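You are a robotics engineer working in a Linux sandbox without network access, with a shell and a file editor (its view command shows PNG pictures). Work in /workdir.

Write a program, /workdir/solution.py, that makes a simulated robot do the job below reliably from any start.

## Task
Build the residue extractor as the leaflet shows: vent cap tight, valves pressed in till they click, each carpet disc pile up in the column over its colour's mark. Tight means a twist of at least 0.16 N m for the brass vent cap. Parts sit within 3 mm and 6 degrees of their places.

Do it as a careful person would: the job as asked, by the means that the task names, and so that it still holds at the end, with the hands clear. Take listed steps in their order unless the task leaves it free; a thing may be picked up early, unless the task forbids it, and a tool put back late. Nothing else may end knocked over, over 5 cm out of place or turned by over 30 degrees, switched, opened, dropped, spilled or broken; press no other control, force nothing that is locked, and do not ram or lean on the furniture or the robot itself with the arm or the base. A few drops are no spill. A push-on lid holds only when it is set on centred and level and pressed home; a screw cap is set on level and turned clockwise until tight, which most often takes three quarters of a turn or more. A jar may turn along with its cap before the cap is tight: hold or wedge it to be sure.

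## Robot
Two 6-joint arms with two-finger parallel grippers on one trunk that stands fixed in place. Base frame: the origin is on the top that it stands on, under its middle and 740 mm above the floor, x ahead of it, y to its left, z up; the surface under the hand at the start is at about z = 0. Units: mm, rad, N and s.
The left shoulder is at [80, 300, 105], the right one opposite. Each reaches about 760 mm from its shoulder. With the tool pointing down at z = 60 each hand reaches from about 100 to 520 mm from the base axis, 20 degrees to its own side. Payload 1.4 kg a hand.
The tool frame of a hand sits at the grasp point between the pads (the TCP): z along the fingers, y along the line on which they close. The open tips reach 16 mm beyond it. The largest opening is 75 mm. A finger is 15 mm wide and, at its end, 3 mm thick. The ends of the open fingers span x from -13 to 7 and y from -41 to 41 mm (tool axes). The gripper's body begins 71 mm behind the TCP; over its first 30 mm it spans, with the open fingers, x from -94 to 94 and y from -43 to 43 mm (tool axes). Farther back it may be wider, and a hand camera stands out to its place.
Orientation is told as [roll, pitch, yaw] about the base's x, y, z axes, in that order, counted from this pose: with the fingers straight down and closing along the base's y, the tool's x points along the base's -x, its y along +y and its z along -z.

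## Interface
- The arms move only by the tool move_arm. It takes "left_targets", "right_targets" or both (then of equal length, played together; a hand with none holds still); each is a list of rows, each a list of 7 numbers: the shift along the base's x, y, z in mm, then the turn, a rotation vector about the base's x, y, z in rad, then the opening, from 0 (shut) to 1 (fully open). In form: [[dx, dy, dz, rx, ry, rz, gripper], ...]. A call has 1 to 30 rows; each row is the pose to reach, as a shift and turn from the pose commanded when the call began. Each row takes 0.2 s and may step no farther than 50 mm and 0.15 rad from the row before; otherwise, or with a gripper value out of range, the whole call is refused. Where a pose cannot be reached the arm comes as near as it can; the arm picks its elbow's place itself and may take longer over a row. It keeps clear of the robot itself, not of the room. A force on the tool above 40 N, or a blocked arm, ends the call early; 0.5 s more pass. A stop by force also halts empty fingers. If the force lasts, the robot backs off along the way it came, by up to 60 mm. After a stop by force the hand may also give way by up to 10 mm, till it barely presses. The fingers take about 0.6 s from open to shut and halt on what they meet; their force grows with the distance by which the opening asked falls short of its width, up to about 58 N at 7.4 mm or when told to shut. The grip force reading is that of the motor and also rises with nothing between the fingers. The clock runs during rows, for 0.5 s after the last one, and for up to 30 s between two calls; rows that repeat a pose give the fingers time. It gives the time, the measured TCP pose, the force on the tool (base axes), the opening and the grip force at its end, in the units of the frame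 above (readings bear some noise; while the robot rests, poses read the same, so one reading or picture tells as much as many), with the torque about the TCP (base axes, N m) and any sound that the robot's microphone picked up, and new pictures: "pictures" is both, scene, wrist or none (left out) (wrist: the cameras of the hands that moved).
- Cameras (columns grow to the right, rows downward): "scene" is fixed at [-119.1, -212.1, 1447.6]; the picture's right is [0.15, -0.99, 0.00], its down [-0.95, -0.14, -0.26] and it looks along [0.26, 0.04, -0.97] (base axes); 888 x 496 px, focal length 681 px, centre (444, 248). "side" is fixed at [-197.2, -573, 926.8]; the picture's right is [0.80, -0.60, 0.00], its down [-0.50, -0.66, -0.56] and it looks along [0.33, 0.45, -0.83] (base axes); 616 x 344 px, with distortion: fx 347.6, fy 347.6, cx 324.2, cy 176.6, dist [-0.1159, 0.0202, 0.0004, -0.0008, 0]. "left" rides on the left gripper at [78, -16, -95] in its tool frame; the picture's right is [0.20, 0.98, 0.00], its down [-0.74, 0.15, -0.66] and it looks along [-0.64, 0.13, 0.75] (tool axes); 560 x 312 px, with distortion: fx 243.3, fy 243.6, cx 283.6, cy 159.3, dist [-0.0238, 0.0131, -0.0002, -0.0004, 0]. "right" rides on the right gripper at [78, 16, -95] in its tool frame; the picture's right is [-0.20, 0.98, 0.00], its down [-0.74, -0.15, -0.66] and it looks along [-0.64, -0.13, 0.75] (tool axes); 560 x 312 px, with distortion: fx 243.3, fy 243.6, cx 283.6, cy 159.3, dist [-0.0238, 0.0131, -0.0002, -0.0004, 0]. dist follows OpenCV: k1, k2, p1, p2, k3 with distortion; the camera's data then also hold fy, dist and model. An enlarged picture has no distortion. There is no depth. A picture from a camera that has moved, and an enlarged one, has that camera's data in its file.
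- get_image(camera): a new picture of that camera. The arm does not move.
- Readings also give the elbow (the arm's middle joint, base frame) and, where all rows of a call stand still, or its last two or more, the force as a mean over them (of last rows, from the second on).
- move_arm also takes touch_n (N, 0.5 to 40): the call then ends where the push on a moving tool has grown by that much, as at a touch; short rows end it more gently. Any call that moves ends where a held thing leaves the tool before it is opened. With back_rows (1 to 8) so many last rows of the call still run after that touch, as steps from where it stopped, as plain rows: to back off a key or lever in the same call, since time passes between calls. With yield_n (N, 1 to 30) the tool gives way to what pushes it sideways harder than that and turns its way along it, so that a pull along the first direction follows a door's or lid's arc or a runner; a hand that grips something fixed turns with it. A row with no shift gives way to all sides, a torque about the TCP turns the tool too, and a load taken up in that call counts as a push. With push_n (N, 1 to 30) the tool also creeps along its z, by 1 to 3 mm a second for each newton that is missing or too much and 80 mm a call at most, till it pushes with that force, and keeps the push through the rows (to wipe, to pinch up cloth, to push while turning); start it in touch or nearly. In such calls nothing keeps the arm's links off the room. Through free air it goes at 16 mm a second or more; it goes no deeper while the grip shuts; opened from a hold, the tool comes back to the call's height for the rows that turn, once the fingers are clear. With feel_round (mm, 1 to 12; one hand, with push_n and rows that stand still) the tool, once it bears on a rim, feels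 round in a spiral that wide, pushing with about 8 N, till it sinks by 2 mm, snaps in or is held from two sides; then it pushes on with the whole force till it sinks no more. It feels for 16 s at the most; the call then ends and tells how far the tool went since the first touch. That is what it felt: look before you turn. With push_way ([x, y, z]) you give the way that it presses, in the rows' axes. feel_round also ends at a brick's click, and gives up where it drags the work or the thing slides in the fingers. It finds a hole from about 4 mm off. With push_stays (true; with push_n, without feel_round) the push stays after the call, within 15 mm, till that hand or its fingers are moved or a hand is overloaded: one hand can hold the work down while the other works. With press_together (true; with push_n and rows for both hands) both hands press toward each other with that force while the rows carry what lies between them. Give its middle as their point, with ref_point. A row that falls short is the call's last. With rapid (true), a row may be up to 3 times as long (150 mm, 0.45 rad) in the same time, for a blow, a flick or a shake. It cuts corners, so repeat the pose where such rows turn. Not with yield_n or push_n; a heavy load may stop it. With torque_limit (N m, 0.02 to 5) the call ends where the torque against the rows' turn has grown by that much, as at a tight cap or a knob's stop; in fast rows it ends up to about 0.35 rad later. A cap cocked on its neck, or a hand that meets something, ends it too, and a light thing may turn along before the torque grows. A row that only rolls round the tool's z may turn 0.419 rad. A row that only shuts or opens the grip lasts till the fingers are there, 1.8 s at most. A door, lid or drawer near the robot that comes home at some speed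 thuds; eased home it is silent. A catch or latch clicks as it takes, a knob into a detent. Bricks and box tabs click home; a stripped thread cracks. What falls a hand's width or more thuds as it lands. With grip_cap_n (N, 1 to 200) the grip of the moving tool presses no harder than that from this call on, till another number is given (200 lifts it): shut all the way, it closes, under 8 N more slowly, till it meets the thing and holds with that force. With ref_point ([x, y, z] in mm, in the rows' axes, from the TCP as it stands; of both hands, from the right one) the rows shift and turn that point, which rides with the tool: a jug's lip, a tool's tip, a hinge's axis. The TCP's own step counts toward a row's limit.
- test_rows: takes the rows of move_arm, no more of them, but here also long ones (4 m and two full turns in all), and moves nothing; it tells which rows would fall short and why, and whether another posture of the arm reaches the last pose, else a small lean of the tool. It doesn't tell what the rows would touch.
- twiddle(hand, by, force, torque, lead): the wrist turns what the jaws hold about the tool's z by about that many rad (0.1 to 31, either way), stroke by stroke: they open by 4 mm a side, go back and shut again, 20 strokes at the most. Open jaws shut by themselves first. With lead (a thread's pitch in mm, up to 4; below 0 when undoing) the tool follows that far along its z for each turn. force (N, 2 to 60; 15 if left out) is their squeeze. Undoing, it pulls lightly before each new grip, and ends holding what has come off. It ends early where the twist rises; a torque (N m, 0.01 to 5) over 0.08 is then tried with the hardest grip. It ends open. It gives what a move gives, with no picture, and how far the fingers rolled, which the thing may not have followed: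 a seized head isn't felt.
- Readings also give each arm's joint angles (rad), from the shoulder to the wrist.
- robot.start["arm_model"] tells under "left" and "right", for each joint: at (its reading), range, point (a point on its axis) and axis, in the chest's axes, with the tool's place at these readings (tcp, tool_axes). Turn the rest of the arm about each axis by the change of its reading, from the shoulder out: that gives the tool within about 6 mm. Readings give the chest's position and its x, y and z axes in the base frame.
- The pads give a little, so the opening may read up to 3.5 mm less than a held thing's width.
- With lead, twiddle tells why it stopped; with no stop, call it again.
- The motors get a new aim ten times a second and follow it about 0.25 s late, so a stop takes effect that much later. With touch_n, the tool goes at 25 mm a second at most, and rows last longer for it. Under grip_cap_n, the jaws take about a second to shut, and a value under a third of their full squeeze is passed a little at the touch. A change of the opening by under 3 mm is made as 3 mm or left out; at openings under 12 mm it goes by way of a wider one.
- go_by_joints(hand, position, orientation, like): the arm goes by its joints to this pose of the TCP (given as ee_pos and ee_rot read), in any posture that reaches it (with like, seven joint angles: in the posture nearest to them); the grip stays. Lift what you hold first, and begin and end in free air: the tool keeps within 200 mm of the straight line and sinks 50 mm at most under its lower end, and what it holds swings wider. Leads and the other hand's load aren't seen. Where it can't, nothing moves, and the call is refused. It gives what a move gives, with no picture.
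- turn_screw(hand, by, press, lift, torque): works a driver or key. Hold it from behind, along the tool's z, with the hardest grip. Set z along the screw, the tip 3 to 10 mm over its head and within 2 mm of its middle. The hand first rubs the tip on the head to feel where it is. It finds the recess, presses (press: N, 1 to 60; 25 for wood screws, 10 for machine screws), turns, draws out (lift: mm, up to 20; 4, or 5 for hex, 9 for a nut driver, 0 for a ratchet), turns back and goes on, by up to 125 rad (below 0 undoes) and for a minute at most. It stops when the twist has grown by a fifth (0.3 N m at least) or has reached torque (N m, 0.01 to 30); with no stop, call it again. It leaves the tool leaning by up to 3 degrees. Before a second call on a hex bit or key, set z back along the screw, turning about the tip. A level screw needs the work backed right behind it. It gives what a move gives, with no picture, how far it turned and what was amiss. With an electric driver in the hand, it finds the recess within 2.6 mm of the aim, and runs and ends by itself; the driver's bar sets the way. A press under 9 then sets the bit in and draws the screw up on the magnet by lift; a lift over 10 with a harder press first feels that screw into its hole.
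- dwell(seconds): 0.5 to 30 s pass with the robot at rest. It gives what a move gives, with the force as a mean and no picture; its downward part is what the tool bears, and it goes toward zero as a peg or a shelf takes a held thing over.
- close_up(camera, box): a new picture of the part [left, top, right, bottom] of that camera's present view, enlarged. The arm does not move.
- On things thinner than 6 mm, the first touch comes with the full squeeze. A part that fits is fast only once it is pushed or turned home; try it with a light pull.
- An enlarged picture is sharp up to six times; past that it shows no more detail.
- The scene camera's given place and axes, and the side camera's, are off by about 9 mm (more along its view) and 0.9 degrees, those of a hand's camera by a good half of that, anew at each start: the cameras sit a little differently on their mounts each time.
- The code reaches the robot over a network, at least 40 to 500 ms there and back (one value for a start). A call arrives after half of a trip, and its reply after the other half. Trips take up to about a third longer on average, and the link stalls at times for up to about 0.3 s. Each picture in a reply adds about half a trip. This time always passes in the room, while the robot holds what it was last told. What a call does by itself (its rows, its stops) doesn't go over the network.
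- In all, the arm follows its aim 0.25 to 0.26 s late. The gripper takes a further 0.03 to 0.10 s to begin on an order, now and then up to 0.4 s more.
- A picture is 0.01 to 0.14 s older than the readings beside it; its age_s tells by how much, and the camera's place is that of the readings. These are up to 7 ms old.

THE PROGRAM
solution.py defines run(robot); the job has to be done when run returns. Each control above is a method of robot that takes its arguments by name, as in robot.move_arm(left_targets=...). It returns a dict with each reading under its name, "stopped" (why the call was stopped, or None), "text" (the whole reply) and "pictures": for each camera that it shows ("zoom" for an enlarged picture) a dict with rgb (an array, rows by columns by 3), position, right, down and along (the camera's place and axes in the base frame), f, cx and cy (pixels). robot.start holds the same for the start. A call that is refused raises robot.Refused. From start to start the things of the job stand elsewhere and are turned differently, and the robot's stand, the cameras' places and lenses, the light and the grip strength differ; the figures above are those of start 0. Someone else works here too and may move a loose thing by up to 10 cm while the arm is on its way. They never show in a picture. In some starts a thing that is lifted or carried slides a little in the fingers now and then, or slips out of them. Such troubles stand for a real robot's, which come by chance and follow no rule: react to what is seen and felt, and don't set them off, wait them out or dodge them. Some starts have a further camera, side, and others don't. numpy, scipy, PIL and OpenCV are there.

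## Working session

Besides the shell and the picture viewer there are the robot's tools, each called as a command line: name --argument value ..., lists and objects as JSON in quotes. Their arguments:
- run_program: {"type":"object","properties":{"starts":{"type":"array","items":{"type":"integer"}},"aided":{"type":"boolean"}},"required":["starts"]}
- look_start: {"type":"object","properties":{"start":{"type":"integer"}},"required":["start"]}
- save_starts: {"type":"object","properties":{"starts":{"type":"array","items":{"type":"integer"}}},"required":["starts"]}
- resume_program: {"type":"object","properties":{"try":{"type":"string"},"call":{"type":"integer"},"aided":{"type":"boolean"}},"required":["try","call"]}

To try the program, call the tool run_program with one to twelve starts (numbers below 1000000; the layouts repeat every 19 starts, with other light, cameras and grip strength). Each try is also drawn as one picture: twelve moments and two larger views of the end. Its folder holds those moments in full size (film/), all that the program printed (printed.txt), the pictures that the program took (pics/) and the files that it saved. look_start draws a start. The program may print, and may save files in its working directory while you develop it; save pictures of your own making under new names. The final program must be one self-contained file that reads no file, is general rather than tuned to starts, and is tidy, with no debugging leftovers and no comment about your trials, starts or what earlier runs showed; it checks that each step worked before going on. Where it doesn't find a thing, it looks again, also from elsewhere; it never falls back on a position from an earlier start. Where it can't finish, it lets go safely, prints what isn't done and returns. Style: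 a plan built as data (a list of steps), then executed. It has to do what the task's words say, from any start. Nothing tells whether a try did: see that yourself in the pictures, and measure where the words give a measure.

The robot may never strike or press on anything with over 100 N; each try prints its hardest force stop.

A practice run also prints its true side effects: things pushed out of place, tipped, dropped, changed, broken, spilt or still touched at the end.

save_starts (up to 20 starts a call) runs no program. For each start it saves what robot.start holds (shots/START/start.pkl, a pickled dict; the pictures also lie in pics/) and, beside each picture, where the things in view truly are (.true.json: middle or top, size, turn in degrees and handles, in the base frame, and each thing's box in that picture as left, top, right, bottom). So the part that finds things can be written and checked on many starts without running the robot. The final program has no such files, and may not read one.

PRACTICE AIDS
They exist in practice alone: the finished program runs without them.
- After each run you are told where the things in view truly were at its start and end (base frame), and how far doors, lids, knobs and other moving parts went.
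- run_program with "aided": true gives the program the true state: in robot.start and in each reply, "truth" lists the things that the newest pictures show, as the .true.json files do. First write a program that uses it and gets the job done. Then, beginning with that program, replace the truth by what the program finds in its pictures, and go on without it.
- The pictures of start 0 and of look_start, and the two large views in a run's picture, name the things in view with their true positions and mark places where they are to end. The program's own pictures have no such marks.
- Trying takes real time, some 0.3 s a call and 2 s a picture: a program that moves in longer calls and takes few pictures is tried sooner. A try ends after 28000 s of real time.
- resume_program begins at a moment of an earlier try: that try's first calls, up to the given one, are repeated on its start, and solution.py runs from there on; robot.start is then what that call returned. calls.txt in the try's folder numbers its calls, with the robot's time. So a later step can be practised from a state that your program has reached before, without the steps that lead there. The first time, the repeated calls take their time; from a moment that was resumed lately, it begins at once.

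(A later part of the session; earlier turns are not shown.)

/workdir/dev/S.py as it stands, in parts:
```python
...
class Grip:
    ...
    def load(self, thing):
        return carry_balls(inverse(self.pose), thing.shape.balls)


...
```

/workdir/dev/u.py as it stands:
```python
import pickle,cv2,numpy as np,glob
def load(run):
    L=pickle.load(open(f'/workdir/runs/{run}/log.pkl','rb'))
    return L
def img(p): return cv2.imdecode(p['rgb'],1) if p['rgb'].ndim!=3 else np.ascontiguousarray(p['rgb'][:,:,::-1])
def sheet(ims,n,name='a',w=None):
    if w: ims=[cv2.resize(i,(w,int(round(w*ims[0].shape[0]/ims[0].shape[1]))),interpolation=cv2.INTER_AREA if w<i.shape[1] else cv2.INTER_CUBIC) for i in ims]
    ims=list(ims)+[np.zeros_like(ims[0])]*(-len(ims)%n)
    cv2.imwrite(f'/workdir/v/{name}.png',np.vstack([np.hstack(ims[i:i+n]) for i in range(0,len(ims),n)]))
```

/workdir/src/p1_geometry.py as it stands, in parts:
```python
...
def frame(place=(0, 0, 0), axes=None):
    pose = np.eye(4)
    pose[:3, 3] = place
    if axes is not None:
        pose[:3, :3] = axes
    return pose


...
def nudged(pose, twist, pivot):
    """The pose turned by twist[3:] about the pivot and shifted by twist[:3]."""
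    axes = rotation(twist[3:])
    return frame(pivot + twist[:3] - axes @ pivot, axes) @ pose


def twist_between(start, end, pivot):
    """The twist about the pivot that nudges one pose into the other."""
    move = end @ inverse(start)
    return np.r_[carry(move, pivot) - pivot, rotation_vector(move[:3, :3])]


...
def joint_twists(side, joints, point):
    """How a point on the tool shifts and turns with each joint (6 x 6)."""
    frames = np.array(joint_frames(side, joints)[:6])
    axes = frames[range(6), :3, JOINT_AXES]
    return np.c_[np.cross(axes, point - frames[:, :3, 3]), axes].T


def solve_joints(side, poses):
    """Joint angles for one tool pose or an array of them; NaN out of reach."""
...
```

```bash
cd /workdir/dev; cat > t81.py <<'EOF'
# all calls that ended in free air with a gap between aim and reading but no force
from d1 import *
import sys
np.set_printoptions(precision=2,suppress=True)
def pose(r,h): return frame(r[h+'_ee_pos'],Rotation.from_euler('xyz',r[h+'_ee_rot']).as_matrix()@FINGERS_DOWN)
def Q(r,h):
    s=SIDES[h]; a,b,_,c,d,e,f=r[h+'_joint angles']; return np.array([-s*a,b,c,d,-s*(e-np.pi/2),-s*f])
def table(d):
    L=pickle.load(open(d+'/log.pkl','rb')); aim={}; out=[]
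    for n,(m,k,r) in enumerate(L,1):
        for h in SIDES:
            if m=='go_by_joints' and k['hand']==h: aim[h]=frame(k['position'],Rotation.from_euler('xyz',k['orientation']).as_matrix()@FINGERS_DOWN)
            if m=='move_arm' and h+'_targets' in k:
                P=[nudged(aim[h],np.array(w[:6]),aim[h][:3,3]) for w in k[h+'_targets']]; aim[h]=pose(r,h) if r['stopped'] else P[-1]
                if not r['stopped'] and len(P)<30:
                    out.append((d.split('/')[-1],n,h,solve_joints(SIDES[h],P[-1]),Q(r,h),twist_between(pose(r,h),P[-1],P[-1][:3,3]),np.array(r[h+'_force']),len(P)))
    return out
if __name__=='__main__':
    T=[x for a in sys.argv[1:] for d in sorted(glob.glob(f'/workdir/runs/{a}*')) for x in table(d)]
    print(len(T)); last=None
    for d,n,h,a,q,e,F,k in T:
        if np.abs(a-q).max()>0.05 and norm(F)<5 and (last is None or last[0]!=d or n>last[1]+3):
            print(d[-3:],n,h[0],k,'q',q,'aim-q',a-q,'e',e[:3].round(),e[3:]); 
        if np.abs(a-q).max()>0.05 and norm(F)<5: last=d,n
EOF
python t81.py 023 024 | cut -c1-170 | head -60
```

```text
4242
214 677 l 3 q [-1.01 -0.16  2.52 -0.64  0.04 -0.02] aim-q [0.   0.   0.02 0.06 0.   0.  ] e [ -4.  10. -23.] [0.07 0.04 0.  ]
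214 760 r 3 q [ 0.78 -0.77  2.83 -0.32 -0.01  0.06] aim-q [-0.    0.01  0.02  0.07 -0.    0.  ] e [ -8.  -9. -26.] [-0.07  0.07 -0.  ]
214 836 l 3 q [-1.   -0.17  2.52 -0.64  0.05 -0.01] aim-q [ 0.    0.01  0.02  0.06 -0.   -0.  ] e [ -5.  10. -25.] [0.08 0.05 0.  ]
214 905 r 3 q [ 1.26 -0.45  2.83 -0.69  0.99  0.19] aim-q [-0.    0.    0.01  0.05 -0.    0.  ] e [ -2.  -5. -12.] [-0.06  0.02  0.  ]
214 1026 l 3 q [-0.91 -0.22  2.72 -0.91  0.16  0.01] aim-q [ 0.    0.01  0.02  0.06  0.   -0.  ] e [ -5.   8. -26.] [0.07 0.06 0.  ]
222 1106 r 5 q [ 0.34  0.4   1.61  1.06 -0.14 -1.17] aim-q [ 0.03 -0.05 -0.02  0.02  0.03  0.01] e [-2.  5. 22.] [-0.01 -0.05  0.01]
222 1153 r 4 q [-0.63 -0.58  2.16  0.84 -0.05 -0.  ] aim-q [ 0.05  0.01 -0.06  0.05  0.06  0.03] e [ 2.  5. 13.] [-0.02  0.02 -0.01]
222 1170 r 17 q [ 0.64 -0.82  2.09  1.11 -0.07 -0.23] aim-q [ 0.1   0.03 -0.05  0.03  0.08  0.06] e [-4.  7.  7.] [-0.02  0.    0.  ]
222 1219 r 17 q [-0.6  -0.54  2.16  0.85 -0.02  0.01] aim-q [ 0.04 -0.02 -0.05  0.05  0.04  0.02] e [-1.  6. 17.] [-0.03 -0.01 -0.  ]
222 1245 r 17 q [ 0.07 -0.72  2.1   1.21 -0.65 -0.29] aim-q [ 0.06  0.01 -0.05  0.01  0.07  0.05] e [-0.  2.  7.] [-0.03  0.01 -0.01]
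222 1257 l 3 q [-1.11  0.09  2.43 -0.89 -0.15 -0.01] aim-q [-0.    0.02  0.01  0.07  0.   -0.  ] e [ -5.   9. -29.] [ 0.09  0.05 -0.  ]
222 1266 r 22 q [ 0.35 -0.73  1.98  1.19 -0.29  1.7 ] aim-q [ 0.02  0.03 -0.07  0.05 -0.01  0.  ] e [-4.  4. 12.] [0.   0.02 0.02]
222 1281 r 15 q [ 0.49  0.16  1.64  0.97 -0.4   0.93] aim-q [ 0.02  0.02 -0.07  0.07  0.02 -0.  ] e [-2.  2.  8.] [-0.03  0.01  0.01]
222 1285 r 10 q [ 0.18  0.28  1.57  1.04 -0.53  1.19] aim-q [ 0.02  0.01 -0.06  0.08  0.01 -0.01] e [-5.  5.  9.] [-0.02  0.02  0.02]
222 1303 r 17 q [ 0.04 -0.68  2.08  1.24 -0.67 -0.34] aim-q [ 0.08  0.   -0.03 -0.    0.08  0.07] e [-1.  4.  5.] [-0.04  0.01 -0.01]
222 1364 l 3 q [-1.09  0.09  2.45 -0.95 -0.06  0.01] aim-q [-0.    0.02  0.01  0.07 -0.    0.  ] e [ -4.   7. -26.] [0.08 0.04 0.  ]
222 1373 r 23 q [ 0.33 -0.75  2.    1.19 -0.31  1.67] aim-q [ 0.02  0.06 -0.07  0.05  0.    0.  ] e [1. 4. 9.] [-0.01  0.03  0.02]
224 259 r 15 q [0.22 0.04 1.88 1.21 0.03 0.01] aim-q [-0.01  0.01 -0.02 -0.02 -0.    0.05] e [ 8.  2. -1.] [ 0.01 -0.02 -0.06]
224 583 l 3 q [-1.13  0.2   2.13 -0.55 -0.07  0.07] aim-q [ 0.    0.01  0.02  0.07  0.01 -0.  ] e [ -5.  12. -28.] [ 0.08  0.04 -0.  ]
224 757 l 3 q [-1.13  0.2   2.17 -0.62 -0.09  0.06] aim-q [ 0.    0.01  0.02  0.08  0.01 -0.  ] e [ -7.  13. -31.] [ 0.1   0.05 -0.01]
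224 831 r 3 q [ 1.17 -0.04  2.11  1.25  0.87 -1.39] aim-q [-0.    0.01  0.02 -0.02 -0.08 -0.  ] e [ -8.   1. -18.] [ 0.03  0.07 -0.01]
225 230 r 8 q [ 1.42 -0.03  2.26  1.24 -0.04  0.07] aim-q [-0.    0.05  0.06 -0.1   0.01 -0.01] e [  2.   0. -24.] [-0.   -0.    0.01]
229 800 l 26 q [-0.61  0.27  1.47  1.19 -0.18  1.04] aim-q [ 0.01  0.02 -0.06  0.04  0.03  0.01] e [ 4. -3.  7.] [-0.02  0.01 -0.01]
229 1084 l 26 q [-0.38  0.43  1.05  0.98 -0.04  1.7 ] aim-q [ 0.    0.06 -0.12  0.08  0.01  0.01] e [ 4. -1.  4.] [ 0.    0.02 -0.01]
231 330 l 5 q [-0.73  0.28  2.49 -1.31  0.83 -0.09] aim-q [-0.    0.02  0.01  0.11  0.01  0.01] e [-12.   8. -31.] [ 0.1   0.1  -0.02]
231 449 l 13 q [-0.61 -0.47  2.46  1.19  0.09 -0.82] aim-q [-0.01  0.06 -0.01 -0.   -0.   -0.  ] e [-1. -0. -4.] [ 0.03  0.04 -0.  ]
231 596 l 8 q [-0.89 -0.25  2.47  1.16 -0.14 -1.12] aim-q [ 0.01  0.06 -0.03 -0.02 -0.01  0.02] e [10. -7. -2.] [ 0.01 -0.01 -0.02]
231 711 l 6 q [-1.01 -0.3   2.44  1.18 -0.25 -1.21] aim-q [ 0.01  0.02 -0.08  0.09 -0.01  0.01] e [ 4. -0. 19.] [ 0.03  0.01 -0.01]
232 259 r 4 q [ 1.04 -1.02  2.69  0.58  1.23  0.82] aim-q [ 0.   -0.    0.01 -0.09  0.03 -0.12] e [ 3. -1.  7.] [-0.06 -0.02  0.  ]
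232 549 r 7 q [ 0.98 -0.69  2.65  0.97  1.15 -1.77] aim-q [ 0.01  0.01 -0.02 -0.   -0.    0.06] e [1. 2. 3.] [ 0.05 -0.03 -0.02]
232 672 r 27 q [-0.98 -0.57  2.42  1.19 -0.93  1.7 ] aim-q [-0.06  0.03  0.07 -0.09 -0.05 -0.06] e [  0. -11. -13.] [-0.01 -0.07 -0.02]
234 102 l 14 q [-0.18 -0.44  2.1   1.51  0.5  -0.23] aim-q [-0.11 -0.    0.01  0.06  0.05 -0.03] e [-28. -11.  10.] [-0.03  0.09 -0.08]
234 139 l 14 q [-0.17 -0.42  2.13  1.51  0.5  -0.23] aim-q [-0.12 -0.01 -0.03  0.06  0.05 -0.03] e [-23. -13.  17.] [-0.04  0.05 -0.08]
234 163 l 5 q [ 0.67 -0.46  2.12  0.99  0.11  0.12] aim-q [-0.05  0.02 -0.04  0.04 -0.04  0.03] e [ 1. -4.  6.] [ 0.03  0.04 -0.05]
234 173 l 14 q [-0.16 -0.42  2.11  1.51  0.51 -0.24] aim-q [-0.13 -0.   -0.01  0.07  0.04 -0.02] e [-29. -10.  12.] [-0.02  0.07 -0.12]
234 209 l 14 q [-0.17 -0.42  2.11  1.51  0.51 -0.26] aim-q [-0.12  0.   -0.01  0.07  0.03 -0.01] e [-26.  -8.  12.] [-0.02  0.06 -0.11]
234 244 l 14 q [-0.16 -0.41  2.11  1.51  0.51 -0.24] aim-q [-0.13 -0.01 -0.02  0.07  0.03 -0.02] e [-27. -10.  13.] [-0.02  0.06 -0.11]
234 268 l 3 q [ 0.7  -0.45  2.13  0.98  0.14  0.11] aim-q [-0.07  0.02 -0.05  0.06 -0.07  0.04] e [-0. -5.  7.] [ 0.05  0.07 -0.08]
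234 279 l 15 q [-0.14 -0.41  2.12  1.51  0.52 -0.26] aim-q [-0.16  0.   -0.03  0.07  0.02  0.  ] e [-28.  -9.  13.] [-0.01  0.05 -0.16]
234 314 l 14 q [-0.15 -0.41  2.09  1.51  0.5  -0.25] aim-q [-0.14 -0.   -0.01  0.07  0.04 -0.01] e [-31. -10.  13.] [-0.02  0.07 -0.13]
234 349 l 14 q [-0.17 -0.4   2.09  1.51  0.49 -0.23] aim-q [-0.13 -0.01 -0.01  0.07  0.05 -0.03] e [-29. -13.  15.] [-0.04  0.07 -0.1 ]
234 373 l 5 q [ 0.67 -0.45  2.1   0.99  0.11  0.12] aim-q [-0.05  0.02 -0.03  0.04 -0.05  0.03] e [-1. -4.  4.] [ 0.03  0.05 -0.06]
234 383 l 14 q [-0.15 -0.41  2.09  1.51  0.5  -0.25] aim-q [-0.14 -0.   -0.01  0.07  0.05 -0.01] e [-31. -11.  13.] [-0.03  0.07 -0.13]
235 440 r 2 q [ 1.56  0.55  1.58  0.73  0.18 -1.67] aim-q [ 0.    0.05  0.   -0.04 -0.04 -0.  ] e [ -7.   5. -24.] [-0.01  0.04  0.01]
235 516 r 2 q [ 1.35  0.5   1.74  1.28 -0.16 -0.32] aim-q [-0.    0.   -0.01 -0.05  0.   -0.01] e [ 3. 12. -6.] [ 0.05 -0.01  0.01]
236 378 l 6 q [-0.05  0.25  1.98  1.07  0.07 -0.05] aim-q [-0.   -0.05 -0.02  0.03 -0.01  0.  ] e [ 3. -0. 18.] [ 0.   -0.05 -0.01]
236 387 l 7 q [ 0.06 -0.71  2.38  1.16  0.5  -0.73] aim-q [-0.05 -0.01 -0.07  0.03 -0.05 -0.04] e [ 2. -2. 16.] [ 0.03 -0.03 -0.  ]
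236 393 l 12 q [ 0.8  -0.69  2.28  1.29  0.25 -0.87] aim-q [-0.09 -0.   -0.08  0.03 -0.08 -0.07] e [ 4. -0. 18.] [0.06 0.01 0.  ]
236 625 l 2 q [-1.22  0.79  1.32  1.16  0.6  -1.13] aim-q [-0.    0.05  0.03  0.01  0.   -0.  ] e [ -7.  14. -23.] [ 0.08  0.03 -0.  ]
237 435 l 5 q [-0.87  0.64  1.11  0.88  1.01  0.98] aim-q [-0.    0.03  0.02  0.04 -0.06  0.  ] e [  0.  12. -27.] [0.1  0.01 0.02]
239 289 r 2 q [ 0.89 -0.95  2.68  0.58  0.98  0.63] aim-q [ 0.01  0.   -0.01 -0.09  0.05  0.01] e [ 8.  6. 19.] [ 0.06 -0.08 -0.03]
242 345 l 5 q [-1.59  0.35  1.93  0.74 -0.42  1.96] aim-q [ 0.   -0.04 -0.05  0.05  0.01 -0.01] e [ 0. -4. 24.] [-0.04  0.01  0.01]
242 415 r 2 q [-0.63 -0.87  2.71  0.51 -1.06 -0.62] aim-q [-0.    0.01 -0.03 -0.07 -0.04  0.02] e [ 8. -2. 20.] [-0.01 -0.08  0.02]
```

```bash
cd /workdir/dev; cat > t82.py <<'EOF'
# my aim against the target that the motor torques imply
from t81 import *
import sys
K=np.array([80,80,80,10,10,10.])
def series(d):
    L=pickle.load(open(d+'/log.pkl','rb')); aim={}; out={'left':[],'right':[]}
    for n,(m,k,r) in enumerate(L,1):
        for h in SIDES:
            ev=''
            if m=='go_by_joints' and k['hand']==h: aim[h]=frame(k['position'],Rotation.from_euler('xyz',k['orientation']).as_matrix()@FINGERS_DOWN); ev='gbj'
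            if m=='move_arm' and h+'_targets' in k:
                P=[nudged(aim[h],np.array(w[:6]),aim[h][:3,3]) for w in k[h+'_targets']]; aim[h]=pose(r,h) if r['stopped'] else P[-1]; ev='STOP' if r['stopped'] else f'{len(P)}'
            if ev:
                q=Q(r,h); p=pose(r,h); J=joint_twists(SIDES[h],q,p[:3,3]); tau=J.T@np.r_[np.array(r[h+'_force'])/1000,r[h+'_moment']]
                e=twist_between(p,aim[h],p[:3,3])+J@(tau/K)
                out[h].append((n,ev,e,q))
    return out
if __name__=='__main__':
  for a in sys.argv[1:]:
    for d in sorted(glob.glob(f'/workdir/runs/{a}*')):
      for h,s in series(d).items():
        E=np.array([x[2] for x in s]); i=4; msg=[]
        while i<len(E)-4:
            D=[norm((np.median(E[j:j+5],0)-np.median(E[max(0,j-5):j],0))[:3]) for j in range(i,min(i+4,len(E)-4))]
            if D[0]>7:
                j=i+int(np.argmax([norm((E[j:j+3].mean(0)-E[j-3:j].mean(0))[:3]) for j in range(i,i+len(D))])); msg.append(f'{s[j][0]}({s[j][1]}){np.median(E[j:j+5],0)[:3].round().astype(int)}'); i=j+5
            else: i+=1
        print(d[-12:],h[0],'sd',np.median(np.abs(E),0)[:3].round(1),*msg[:7])
EOF
python t82.py 023 024 | cut -c1-220
```

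```text
023_start214 l sd [4.  4.2 4.8] 32(7)[-5 -1 -5] 305(8)[ 9 -6  5] 322(2)[-3  3  2] 340(13)[-6 -2 -7] 463(18)[-1  4  0] 529(5)[-4  7 -5] 542(2)[-1  0  0]
023_start214 r sd [4.  4.1 2.9] 44(30)[-1 -5 -3] 206(16)[0 2 1] 233(6)[-3 -4 -1] 246(14)[5 2 1] 272(2)[-1  1  2] 298(6)[-3  0  2] 350(5)[7 5 4]
023_start222 l sd [5.  5.2 7.6] 34(9)[-4 -1 -4] 76(5)[-9  5 -5] 92(2)[ -3  18 -21] 103(2)[-1 -2 -3] 112(4)[ -6  20 -20] 122(2)[ -9  24 -21] 134(5)[-13  41 -45]
023_start222 r sd [5.6 5.2 3.8] 38(29)[-2  1 -1] 267(8)[ 0 -7 -1] 279(4)[9 2 6] 299(2)[-1 -5  1] 304(2)[-1  6  0] 313(13)[5 0 2] 337(4)[13  5  5]
023_start224 l sd [3.6 3.6 4.5] 45(9)[-4  2 -3] 99(30)[6 1 1] 160(1)[2 1 4] 348(2)[-4  8 -7] 361(2)[ -7  19 -10] 374(2)[-6  7 -3] 394(2)[ 4 -4  7]
023_start224 r sd [4.3 3.1 1.6] 52(19)[ 2 -2 -4] 77(3)[-8  2 -3] 149(23)[0 3 2] 191(2)[-6  0  0] 232(15)[-5  0  1] 250(13)[ 5 -1  0] 260(14)[-4 -1  1]
023_start225 l sd [7.4 2.9 7.9] 44(30)[5 2 1] 91(11)[-4  1 -4]
023_start225 r sd [2.6 3.4 3.8] 56(12)[-7  4 -2] 106(9)[-2 -3 -1] 146(8)[-1  0  0]
024_start228 l sd [4.9 2.8 4.4] 33(12)[2 4 3] 84(24)[-4  2 -3] 123(23)[-15   5  -3] 170(29)[ 2 -1  1] 232(15)[-8 -5 -7] 311(14)[-9  4 -9] 380(9)[-4 -8 -4]
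024_start228 r sd [5.6 2.8 5. ] 55(14)[3 0 2] 121(30)[-4 -2 -5] 157(1)[2 0 3] 203(19)[-4  2 -3] 233(16)[-3  1 -4] 261(30)[0 1 0] 339(23)[-8 -3 -6]
024_start229 l sd [3.7 4.4 3.9] 34(30)[-7  6 -8] 92(13)[-4 -5  1] 143(23)[2 1 1] 280(2)[-2  0  0] 302(2)[-3 -1 -4] 313(4)[ 3 -2 16] 339(STOP)[5 3 6]
024_start229 r sd [5.4 5.7 3.9] 48(7)[4 1 2] 137(9)[-6 -5 -3] 148(4)[11 11  6] 158(2)[-7 -1  1] 177(4)[ 8 10  4] 196(16)[-2  7 -2] 284(17)[-1 -5 -4]
024_start231 l sd [3.5 3.2 4.3] 99(21)[-2 -3 -3] 182(30)[ 3  6 -1] 195(2)[ -9 -12   2] 206(2)[-2  0  2] 240(5)[ 5  3 -1] 262(4)[-9  3  0] 273(2)[ 0  0 -1]
024_start231 r sd [3.6 2.2 3.1] 68(19)[3 4 1] 86(19)[-7 -1 -3] 104(4)[14 11  5] 109(2)[8 4 3] 122(21)[ -9 -17 -10] 132(30)[0 0 0] 828(9)[-14 -13 -14]
024_start232 l sd [5.3 2.8 5.6] 52(30)[ 1 -1  3] 176(27)[ -1  14 -15] 264(6)[-4  3 -4] 294(7)[ 1  0 -3] 324(2)[-3  1 -9] 335(4)[ 2 -1  8] 371(5)[4 4 3]
024_start232 r sd [3.8 4.7 3.8] 86(30)[2 2 1] 120(27)[-2 -1 -1] 170(8)[ 5 -2  0] 202(24)[5 0 1] 221(4)[1 4 2] 247(3)[-21 -12 -26] 254(8)[ 4 10 13]
024_start234 l sd [10.   8.1  5.3] 61(30)[-5 12 -7] 85(30)[-12   4  -1] 112(15)[-10  25  -4] 128(7)[ -8 -10  -1] 154(12)[-3  5  2] 173(14)[-9  6 -3] 197(30)[-3  0  5]
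024_start234 r sd [4.  2.9 2.7] 92(14)[-4  1 -1] 113(19)[-2 -4 -1] 135(5)[2 0 2] 169(7)[1 2 0] 219(19)[-8 -3 -3] 247(11)[ 2 -1 -2] 317(11)[-2 -2 -4]
024_start235 l sd [4.6 4.  4.6] 82(27)[-18  14 -26] 92(15)[ 13 -10  12] 105(2)[-4  3 -1] 121(30)[13 12  4] 131(9)[-6  2 -7] 146(4)[-3  2 -2] 163(7)[ -7   5 -12]
024_start235 r sd [2.6 5.1 4.4] 49(15)[-4  0 -6] 74(7)[-3  1 -1] 261(30)[0 2 8] 294(4)[0 5 5] 307(6)[ 0 -3 -6] 329(2)[0 2 2] 338(6)[ -3  -5 -10]
024_start236 l sd [4.  4.9 6.3] 34(12)[4 1 1] 136(7)[-3 -2  0] 195(22)[-5  3 -1] 299(5)[-2  0  2] 309(2)[ -5   3 -14] 319(5)[-1  1  1] 333(2)[2 0 8]
024_start236 r sd [4.8 5.3 2.7] 53(24)[ 0  4 -1] 115(30)[-12  -9  -6] 143(12)[-7 -2 -1] 205(27)[-14  -2  -3] 222(2)[-5 -3 -1] 230(2)[5 6 2] 242(2)[9 3 3]
024_start237 l sd [4.  3.3 6.4] 46(9)[-7 -3 -7] 232(5)[-2  3 -8] 245(2)[-1 -3  9] 260(2)[-1  3 -9] 271(2)[-3  3 -4] 293(2)[-3  5 -7] 309(2)[ 0  5 -3]
024_start237 r sd [4.1 2.6 3.1] 54(23)[-1 -2  1] 189(13)[-6 -2 -4] 207(4)[3 2 2] 223(2)[-1 -3 -3]
024_start238 l sd [4.1 5.1 2.8] 139(8)[-1  1 -1] 193(22)[-8 11  1] 233(30)[  4   6 -10] 249(5)[-4  0 10] 262(2)[-3  4  2] 282(2)[-1 -2  0] 290(2)[-2  4  1]
024_start238 r sd [4.2 3.1 2.7] 56(5)[ 5 -3  0] 125(15)[-3 -1 -2] 190(5)[2 2 1] 205(8)[-4 -2 -2]
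024_start239 l sd [7.8 6.  6.5] 176(15)[-8  6 -3] 220(3)[-4  6 -1] 297(9)[-8  6 -6]
024_start239 r sd [4.7 2.8 2.3] 78(26)[-4 -1 -2] 122(5)[5 4 1] 193(12)[-2  4 -2] 230(2)[7 0 3] 252(30)[-15 -14  -4] 261(1)[-3 -5 -4] 280(10)[0 3 1]
024_start242 l sd [5.7 6.7 9.4] 33(5)[ -4   7 -11] 168(29)[ 2 -1  0] 185(2)[ 0 -3  4] 225(30)[-28  22 -37] 236(2)[ 18 -15  20] 246(2)[5 0 7] 266(2)[-12   9 -13]
024_start242 r sd [4.3 2.7 2.1] 44(9)[ 4 -3  3] 74(30)[ 0  2 -2] 364(25)[-2 -7 -4] 380(2)[ 4 -6  1] 388(10)[ 0  1 -2] 413(5)[12  4 36] 419(15)[-2 -2 -2]
024_start245 l sd [ 6.3  6.5 12.3] 37(3)[1 0 1] 214(30)[  8  16 -13] 235(30)[-1 -2  2] 260(30)[ 2 -5  1] 281(30)[ 3 -2  8] 302(30)[ 6 -4 12] 324(11)[  1  11 -25]
024_start245 r sd [6.  2.6 3.9] 91(27)[ 2  4 -2] 124(10)[7 2 8] 160(14)[-4 -1  3] 172(2)[-6 -2 -5] 179(7)[1 0 1] 191(2)[-21  -8  -8] 197(27)[2 0 3]
```

```bash
cd /workdir/dev; cat > t83.py <<'EOF'
from t81 import *
import sys
d=rundir(sys.argv[1]); a,b=int(sys.argv[3]),int(sys.argv[4])
L=pickle.load(open(d+'/log.pkl','rb'))
for _,n,h,aim,q,e,F,k in table(d):
    if h[0]==sys.argv[2] and a<=n<=b and k>=int(sys.argv[5]): print(n,k,'q',q,'d',((aim-q)*1000).round().astype(int),'e',e[:3].round(),'F',F.round(),'dt',round(L[n-1][2]['time_s']-[x[2]['time_s'] for x in L[:n-1] if 'time_s' in x[2]][-1],1))
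print([(n,m) for n,(m,k,r) in enumerate(L,1) if m=='go_by_joints' or r['stopped']])
EOF
python t83.py 023_start222 r 1000 1160 3 | cut -c1-150
```

```text
1033 11 q [ 1.34 -0.06  2.05  0.94 -0.56 -1.23] d [ 3 -9 -9  1 -1 -1] e [-1.  2.  5.] F [ 1.  1. -0.] dt 2.8
1038 8 q [ 1.34 -0.04  2.12  0.83 -0.56 -1.24] d [  0  -3   1 -15  -1  -4] e [1. 3. 1.] F [-0.  1.  2.] dt 2.7
1041 4 q [ 1.33 -0.01  2.12  0.83 -0.56 -1.26] d [  5 -25  -5   1   7  18] e [0. 2. 8.] F [0. 1. 1.] dt 1.4
1048 5 q [ 1.32 -0.05  2.06  0.94 -0.58 -1.26] d [ 20 -19 -28  17   8  23] e [-4.  3. 12.] F [-0. -0. -2.] dt 1.6
1049 17 q [ 0.46 -0.14  1.88  1.1  -0.53 -1.01] d [ 43 -31 -25   2  25  29] e [-5.  8. 15.] F [ 0. -0. -1.] dt 4.1
1055 10 q [ 0.49 -0.15  2.05  0.93 -0.52 -1.  ] d [ 26 -21 -29  14  29  29] e [-1.  4. 13.] F [-1. -0. -2.] dt 4.0
1056 4 q [ 0.49 -0.11  2.06  0.91 -0.51 -1.03] d [ 23 -39 -15  12  20  21] e [-3.  3. 13.] F [ 2. -1. -0.] dt 1.5
1057 4 q [ 0.49 -0.13  2.06  0.92 -0.51 -1.03] d [ 25 -22 -13   7  25  24] e [-2.  3.  8.] F [ 1. -2.  1.] dt 1.4
1065 4 q [ 0.47 -0.15  2.1   0.88 -0.55 -1.04] d [ 23 -26 -25  21  18  26] e [-3.  4. 13.] F [-0. -0.  0.] dt 2.2
1066 4 q [ 0.47 -0.17  2.1   0.88 -0.55 -1.03] d [ 28 -24 -17  10  28  26] e [-2.  3.  9.] F [ 1. -0.  1.] dt 1.5
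1073 7 q [ 0.46 -0.12  2.1   0.87 -0.54 -1.02] d [ 30 -40 -18  20  22  29] e [-5.  4. 13.] F [ 1.  1. -1.] dt 2.7
1076 5 q [ 0.46 -0.12  2.08  0.89 -0.54 -1.02] d [ 28 -28 -18  15  21  22] e [-3.  4. 11.] F [-0. -0. -0.] dt 2.4
1077 4 q [ 0.46 -0.15  2.08  0.91 -0.54 -1.03] d [ 30 -20 -16   7  22  22] e [-2.  5.  9.] F [0. 0. 1.] dt 1.5
1088 7 q [ 0.46 -0.12  2.08  0.9  -0.54 -1.05] d [ 29 -36 -18  15  28  33] e [-3.  3. 13.] F [ 1. -0. -0.] dt 2.8
1091 5 q [ 0.47 -0.12  2.12  0.85 -0.54 -1.05] d [ 30 -36 -14   7  30  31] e [-2.  4. 12.] F [3. 1. 1.] dt 2.3
1093 12 q [ 0.46 -0.15  1.85  1.15 -0.54 -1.05] d [ 30 -24 -29  10  28  35] e [-3.  4. 13.] F [-1. -0. -1.] dt 3.0
1097 12 q [ 0.35  0.36  1.59  1.06 -0.14 -1.14] d [ 20 -27   1  16  21   3] e [-5.  3. 10.] F [-2. -1. -0.] dt 3.0
1100 9 q [ 0.34  0.39  1.69  0.96 -0.15 -1.16] d [ 21 -26  -3   3  18   9] e [-1.  5. 10.] F [-3. -0. -0.] dt 3.0
1106 5 q [ 0.34  0.4   1.61  1.06 -0.14 -1.17] d [ 26 -50 -16  24  25  14] e [-2.  5. 22.] F [ 2.  1. -4.] dt 1.6
1107 17 q [ 0.85  0.21  1.56  1.23 -0.13 -0.7 ] d [ 21 -14 -50  23  33   8] e [ 1.  5. 18.] F [-2. -2. -4.] dt 4.2
1113 4 q [ 0.84  0.22  1.56  1.19 -0.13 -0.71] d [ 27 -23 -16  25  30  17] e [-6.  1. 11.] F [5. 4. 3.] dt 2.7
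1123 4 q [ 0.85  0.23  1.55  1.21 -0.13 -0.71] d [ 25 -20 -28  31  35  16] e [-4.  1. 13.] F [ 4.  4. -0.] dt 1.4
1137 6 q [ 0.85  0.25  1.56  1.21 -0.13 -0.71] d [ 24 -15 -45  29  33  15] e [-1.  4. 16.] F [ 0. -1. -4.] dt 2.5
1140 4 q [ 0.85  0.23  1.59  1.18 -0.12 -0.7 ] d [ 21  -4 -47  31  25  14] e [-0.  5. 13.] F [-2. -2. -2.] dt 1.9
1142 6 q [ 0.85  0.23  1.48  1.27 -0.12 -0.7 ] d [ 25  -7 -32  31  33  17] e [-4.  1. 11.] F [-0.  0. -1.] dt 1.9
1153 4 q [-0.63 -0.58  2.16  0.84 -0.05 -0.  ] d [ 52   9 -58  49  56  28] e [ 2.  5. 13.] F [-2.  1. -1.] dt 1.4
[(1, 'go_by_joints'), (3, 'go_by_joints')]
```

```bash
cd /workdir/dev; sh(){ awk -v a=$2 -v b=$3 '{n=substr($1,2)+0; if(n>=a&&n<=b) print}' ../runs/$1/out.txt | grep -vE " fit | group|stops so far" | cut -c1-140; }; sh 024_start235 119 200; sh 024_start237 221 330 | grep -E "placing|enter|PICK|watch"
```

```text
[119 258s]       NOFIT left base m 0.63/0.63 n 23 sur 0 1.7px [ 0.1  0.  -0.   0.  -0.   0. ]
[119 258s]     placing lid aside 0.46 lean 0.47 depth 6.08 seen [lid base]
[119 258s]   verify [left right] <Seat> lid@[290,-8,101] [5 10] -> True
[119 258s] ===== press valve 1 into its port cpu 43.85
[119 258s]   PICK left valve@[571,317,9] final lean 56 h 23 cost 0.43 0.91
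[122 278s]   recheck left valve@[571,317,9]
[123 278s]   confirm left valve@[571,317,9] 0.48
[127 285s]     steer [-0.2  1.4 -2.1] [ 0.3 -0.2  0. ] -> [-0.1  0.1 -0.1] in 1
[128 286s]     pinch 18.00 of 19 F 53.30
[129 288s]   insert left <Seat> <Stance>
[132 304s]   face right <(7, 3)> <function> [[-0.7  -0.45  2.29  0.35  0.29  0.2 ] [-0.7  -0.43  2.39  0.23  0.28  0.2 ]] -> True
[132 304s]   watchers left <Seat> <Stance> -> [left right]
[136 304s]     placing valve aside 1.32 lean 0.42 depth -19.04 seen [valve lid base]
[136 304s]   line_up left [left right] <Seat>
[143 318s]     steer [ -1.1   1.2 -16. ] [-0.1 -0.7  0. ] -> [-1.1 -1.   0.7] in 7
[145 318s]       NOFIT left lid m 0.39/0.43 n 250 sur 7 3.1px [ 0.5 -0.8  0.3 -0.2 -0.5  0.1]
[145 318s]     placing valve aside 1.90 lean 1.09 depth -3.44 seen [valve lid]
[146 322s]     steer [ 1.6  0.8 -0.4] [ 0.7 -0.2  0. ] -> [-0.1 -0.1 -0.5] in 1
[148 322s]       NOFIT left base m 0.27/0.28 n 109 sur 15 2.8px [ 3.2 -1.6  5.9 -0.6 -0.5  0.3]
[148 322s]       NOFIT left lid m 0.34/0.42 n 246 sur 20 3.0px [-3.2 -2.8  1.9 -0.6 -0.8 -0.8]
[148 322s]     placing valve aside 0.76 lean 1.40 depth -3.84 seen [valve lid]
[151 326s]       NOFIT left base m 0.36/0.18 n 86 sur 3 3.0px [ 2.2 -1.9  5.2 -0.6 -0.4  0.1]
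[151 326s]       NOFIT left lid m 0.34/0.41 n 234 sur 14 3.2px [-3.7 -4.6  2.  -0.4  0.6 -1.3]
[151 326s]       NOFIT right base m 0.65/0.00 n 24 sur 5 4.7px [ 1.4  0.3  2.1  0.2 -0.3 -0.1]
[151 326s]     placing valve aside 5.76 lean 1.55 depth -1.82 seen [valve lid]
[151 326s]   enter left [left right] <Seat> -> False
[154 330s]       NOFIT left base m 0.30/0.30 n 68 sur 1 2.3px [ 0.7 -0.6  1.4 -0.1 -0.2 -0.1]
[154 330s]       NOFIT left lid m 0.28/0.41 n 311 sur 25 2.4px [-5.3 -3.7  2.2 -0.5 -0.1 -1.1]
[154 330s]     placing valve aside 7.45 lean 2.34 depth -10.45 seen [valve lid base]
[154 330s]   line_up left [left right] <Seat>
[160 341s]     steer [-4.9  6.1 -7.3] [1.2 1.3 0. ] -> [ 0.2 -0.1  0.3] in 6
[162 341s]       NOFIT left base m 0.17/0.34 n 86 sur 20 2.9px [-1.3 -4.4  7.  -0.8 -0.5 -0.6]
[162 341s]       NOFIT left lid m 0.28/0.41 n 243 sur 19 3.0px [-4.  -3.1  2.  -0.7 -0.1 -0.7]
[162 341s]     placing valve aside 0.66 lean 0.54 depth -3.51 seen [valve lid]
[165 345s]       NOFIT left base m 0.26/0.23 n 85 sur 9 3.0px [-1.9 -4.8  7.2 -0.9 -0.5 -0.7]
[165 345s]       NOFIT left lid m 0.30/0.37 n 240 sur 13 3.1px [-3.  -4.8  2.3 -0.6  0.5 -0.6]
[165 345s]       NOFIT right base m 0.60/0.62 n 17 sur 0 4.8px [-0.1  0.   0.  -0.   0.1  0. ]
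[165 345s]     placing valve aside 3.27 lean 0.52 depth -1.79 seen [valve lid]
[165 345s]   enter left [left right] <Seat> -> False
[168 349s]       NOFIT left base m 0.30/0.27 n 60 sur 0 2.3px [ 0.5 -0.3  0.7 -0.1 -0.1  0.1]
[168 349s]       NOFIT left lid m 0.30/0.40 n 326 sur 25 2.4px [-4.9 -3.8  3.1 -0.7 -0.1 -1. ]
[168 349s]     placing valve aside 4.45 lean 0.74 depth -7.86 seen [valve lid base]
[168 349s]   line_up left [left right] <Seat>
[169 353s]     steer [-3.2  3.5 -4.8] [ 0.3 -0.   0. ] -> [ 0.2 -0.3 -0.2] in 1
[171 353s]       NOFIT left base m 0.04/0.33 n 19 sur 0 2.8px [ 0.8  0.4 -0.2  0.  -0.   0.2]
[171 353s]       NOFIT left lid m 0.21/0.35 n 250 sur 1 3.0px [-0.5 -0.9  0.9 -0.1 -0.  -0. ]
[171 353s]     placing valve aside 0.65 lean 0.79 depth -3.33 seen [valve lid]
[174 357s]       NOFIT left base m 0.20/0.22 n 97 sur 13 2.9px [-3.6 -5.8  7.4 -1.  -0.4 -1. ]
[174 357s]       NOFIT left lid m 0.26/0.37 n 241 sur 19 3.1px [-4.7 -6.1  2.5 -0.8  0.6 -1. ]
[174 357s]       NOFIT right base m 0.64/0.00 n 18 sur 0 4.8px [ 0.   0.   0.2  0.   0.  -0. ]
[174 357s]     placing valve aside 2.75 lean 0.68 depth -2.02 seen [valve lid]
[174 357s]   enter left [left right] <Seat> -> False
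[177 361s]       NOFIT left base m 0.28/0.34 n 62 sur 1 2.3px [-0.6 -0.9  0.6 -0.1  0.  -0. ]
[177 361s]       NOFIT left lid m 0.26/0.39 n 334 sur 25 2.4px [-4.8 -3.8  3.4 -0.8  0.  -1. ]
[177 361s]     placing valve aside 3.80 lean 0.50 depth -7.12 seen [valve lid base]
[177 361s]   line_up left [left right] <Seat>
[181 369s]     steer [-3.6  1.8 -4.1] [-0.5 -0.9 -0. ] -> [0.  0.  0.4] in 4
[183 369s]       NOFIT left base m 0.10/0.28 n 24 sur 0 2.9px [ 0.5 -0.3  0.9 -0.1 -0.1  0. ]
[183 369s]       NOFIT left lid m 0.25/0.39 n 248 sur 20 3.0px [-2.4 -4.   3.8 -0.6  0.2 -0.4]
[183 369s]     placing valve aside 1.14 lean 0.35 depth -2.07 seen [valve lid]
[184 372s]     steer [1.  0.3 0.9] [-0.  -0.3  0. ] -> [ 0.3  0.1 -0.6] in 1
[186 372s]       NOFIT left base m 0.05/0.32 n 21 sur 0 2.8px [-0.5 -0.4  0.3 -0.1 -0.  -0.1]
[186 372s]       NOFIT left lid m 0.22/0.40 n 241 sur 2 3.0px [-0.6 -0.8  1.  -0.3  0.  -0.1]
[186 372s]     placing valve aside 0.56 lean 1.03 depth -3.86 seen [valve lid]
[189 376s]       NOFIT left base m 0.25/0.32 n 101 sur 8 2.9px [ 2.8 -3.3  8.2 -0.9 -0.8  0. ]
[189 376s]       NOFIT left lid m 0.30/0.37 n 232 sur 19 3.1px [-4.3 -5.4  3.2 -0.9  0.7 -0.9]
[189 376s]       NOFIT right base m 0.61/0.00 n 13 sur 1 4.9px [-0.1 -0.  -0.  -0.   0.   0. ]
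[189 376s]     placing valve aside 2.67 lean 1.01 depth -1.76 seen [valve lid]
[189 376s]   enter left [left right] <Seat> -> False
[192 380s]       NOFIT left base m 0.30/0.29 n 60 sur 1 2.3px [-0.8 -0.8  0.9 -0.1 -0.  -0.2]
[192 380s]       NOFIT left lid m 0.29/0.42 n 312 sur 28 2.4px [-5.5 -3.8  2.2 -0.7  0.2 -0.9]
[192 380s]     placing valve aside 2.62 lean 1.21 depth -7.07 seen [valve lid base]
[192 380s]   TROUBLE the valve would not go in
[192 380s] ===== press valve 1 into its port cpu 53.77
[192 380s]   recover
[193 384s]   back_off left
[194 386s]   back_off right
[194 386s]   set_aside left
[197 390s]   set_down left <Stance>
[221 306s]   PICK left valve@[163,310,10] final lean 56 h 23 cost 0.08 0.88
[234 335s]   watchers left <Seat> <Stance> -> [left scene side]
[240 335s]     placing valve aside 3.52 lean 1.66 depth -9.17 seen [lid valve base]
[250 345s]     placing valve aside 5.65 lean 2.86 depth 0.86 seen [lid valve base]
[257 351s]     placing valve aside 1.98 lean 1.44 depth -4.71 seen [lid valve base]
[264 356s]     placing valve aside 1.17 lean 0.06 depth -2.31 seen [lid valve base]
[274 364s]     placing valve aside 3.89 lean 0.34 depth -1.55 seen [lid valve base]
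[280 368s]     placing valve aside 2.69 lean 1.02 depth -2.77 seen [lid valve base]
[284 370s]     placing valve aside 1.17 lean 1.08 depth -4.40 seen [lid valve base]
[288 372s]     placing valve aside 1.70 lean 1.08 depth 0.17 seen [lid valve base]
[288 372s]   enter left [left scene side] <Seat> -> False
[292 375s]     placing valve aside 2.05 lean 1.24 depth -8.33 seen [lid valve base]
[297 378s]     placing valve aside 0.57 lean 0.97 depth -3.45 seen [lid valve base]
[301 380s]     placing valve aside 1.84 lean 1.22 depth -0.12 seen [lid valve base]
[301 380s]   enter left [left scene side] <Seat> -> False
[305 382s]     placing valve aside 1.28 lean 0.96 depth -6.29 seen [lid valve base]
[314 390s]     placing valve aside 3.38 lean 0.65 depth -1.66 seen [lid valve base]
[320 394s]     placing valve aside 1.49 lean 0.81 depth -3.73 seen [lid valve base]
[328 400s]     placing valve aside 1.06 lean 0.20 depth -2.96 seen [lid valve base]
```

```bash
cd /workdir/dev; cat sh.py; awk '{n=substr($1,2)+0; if(n>=132&&n<=151) print}' ../runs/024_start235/out.txt | grep -E "fit |FIT|group" | cut -c1-130; python sh.py 2 024_start235 135 136 147 148 150 151
```

```text
import sys,cv2,glob
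from u import sheet
n=int(sys.argv[1]); ims=[]
for a in sys.argv[2:]:
    if '_' in a: run=glob.glob(f'/workdir/runs/{a}*')[0]; continue
    f=glob.glob(f'{run}/dbg/{int(a):04d}.jpg') or glob.glob(f'{run}/pics/{int(a):03d}_*.png'); ims.append(cv2.resize(cv2.imread(f[0]),(728,406)))
sheet(ims,n,'a',w=min(728,1800//n))
[133 304s]       group 3 m 0.64 n 335 sur 2 [-0.9  0.7  0.4  0.  -0.3  0.2]
[133 304s]       fit left lid m 0.51/0.51 n 219 sur 1 1.4px [-1.1 -0.1 -0.2 -0.2 -0.  -0.1]
[133 304s]       fit left leaflet m 0.75/0.79 n 295 sur 4 0.7px [ 0.8  1.5  1.8  0.1 -0.   0. ]
[133 304s]       fit left strip m 0.53/0.51 n 39 sur 1 0.6px [-0.1  0.4 -1.   0.1 -0.  -0. ]
[134 304s]       fit right lid m 0.59/0.59 n 225 sur 2 1.1px [ 0.4 -0.1  0.9  0.4 -0.1 -0.3]
[134 304s]       fit right base m 0.61/0.62 n 225 sur 4 1.1px [-0.  -0.7 -0.3  0.   0.2 -0.3]
[134 304s]       fit right plate m 0.55/0.55 n 116 sur 0 0.6px [ 0.1 -0.1 -0.4 -0.   0.1 -0.1]
[134 304s]       fit right leaflet m 0.59/0.74 n 129 sur 14 0.5px [ 1.7 -3.8 -1.2 -0.1  0.2 -0.7]
[136 304s]       fit left base m 0.41/0.44 n 89 sur 1 1.9px [ 0.1  0.3 -0.  -0.   0.  -0.1]
[136 304s]       fit left lid m 0.48/0.45 n 314 sur 1 2.0px [-0.4 -0.2 -0.1 -0.1 -0.   0. ]
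[136 304s]       fit left valve m 0.73/0.73 n 80 sur 0 2.6px [ 0.6 -0.8  0.3  0.4  0.3 -0. ]
[136 304s]       fit right base m 0.72/0.79 n 80 sur 3 3.2px [-0.1 -0.2 -0.3 -0.1 -0.   0.1]
[136 304s]       fit right lid m 0.59/0.58 n 379 sur 3 3.1px [-0.1  0.3 -0.1  0.3 -0.1 -0. ]
[136 304s]       fit right valve m 0.69/0.70 n 96 sur 1 3.0px [-0.3  0.6  0.1 -0.6 -0.1  0. ]
[145 318s]       NOFIT left lid m 0.39/0.43 n 250 sur 7 3.1px [ 0.5 -0.8  0.3 -0.2 -0.5  0.1]
[145 318s]       fit left valve m 0.70/0.71 n 154 sur 1 4.0px [ 0.2 -0.3 -0.   0.4  0.2 -0. ]
[145 318s]       fit right lid m 0.47/0.55 WIDE n 364 sur 5 4.8px [ 6.5  3.3 -3.8  1.1  0.3  1.8]
[145 318s]       fit right valve m 0.57/0.61 n 162 sur 4 4.4px [-1.9 -1.  -3.6 -0.6  0.1 -0.1]
[148 322s]       NOFIT left base m 0.27/0.28 n 109 sur 15 2.8px [ 3.2 -1.6  5.9 -0.6 -0.5  0.3]
[148 322s]       NOFIT left lid m 0.34/0.42 n 246 sur 20 3.0px [-3.2 -2.8  1.9 -0.6 -0.8 -0.8]
[148 322s]       fit left valve m 0.75/0.76 n 108 sur 0 4.0px [ 0.1 -0.1 -0.   0.2  0.1  0. ]
[148 322s]       fit right lid m 0.56/0.57 n 355 sur 2 4.7px [ 0.6  0.4 -0.4  0.1  0.   0.2]
[148 322s]       fit right valve m 0.65/0.69 n 146 sur 1 4.4px [-0.6 -0.3  0.2 -0.4 -0.1 -0. ]
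[151 326s]       NOFIT left base m 0.36/0.18 n 86 sur 3 3.0px [ 2.2 -1.9  5.2 -0.6 -0.4  0.1]
[151 326s]       NOFIT left lid m 0.34/0.41 n 234 sur 14 3.2px [-3.7 -4.6  2.  -0.4  0.6 -1.3]
[151 326s]       fit left valve m 0.69/0.70 n 154 sur 0 4.1px [ 0.2 -0.3 -0.   0.4  0.1  0. ]
[151 326s]       NOFIT right base m 0.65/0.00 n 24 sur 5 4.7px [ 1.4  0.3  2.1  0.2 -0.3 -0.1]
[151 326s]       fit right lid m 0.54/0.53 n 375 sur 0 4.5px [ 0.1  0.  -0.2  0.  -0.   0.1]
[151 326s]       fit right valve m 0.64/0.65 n 147 sur 2 4.2px [-0.9 -0.8  1.  -0.9 -0.1 -0.2]
```

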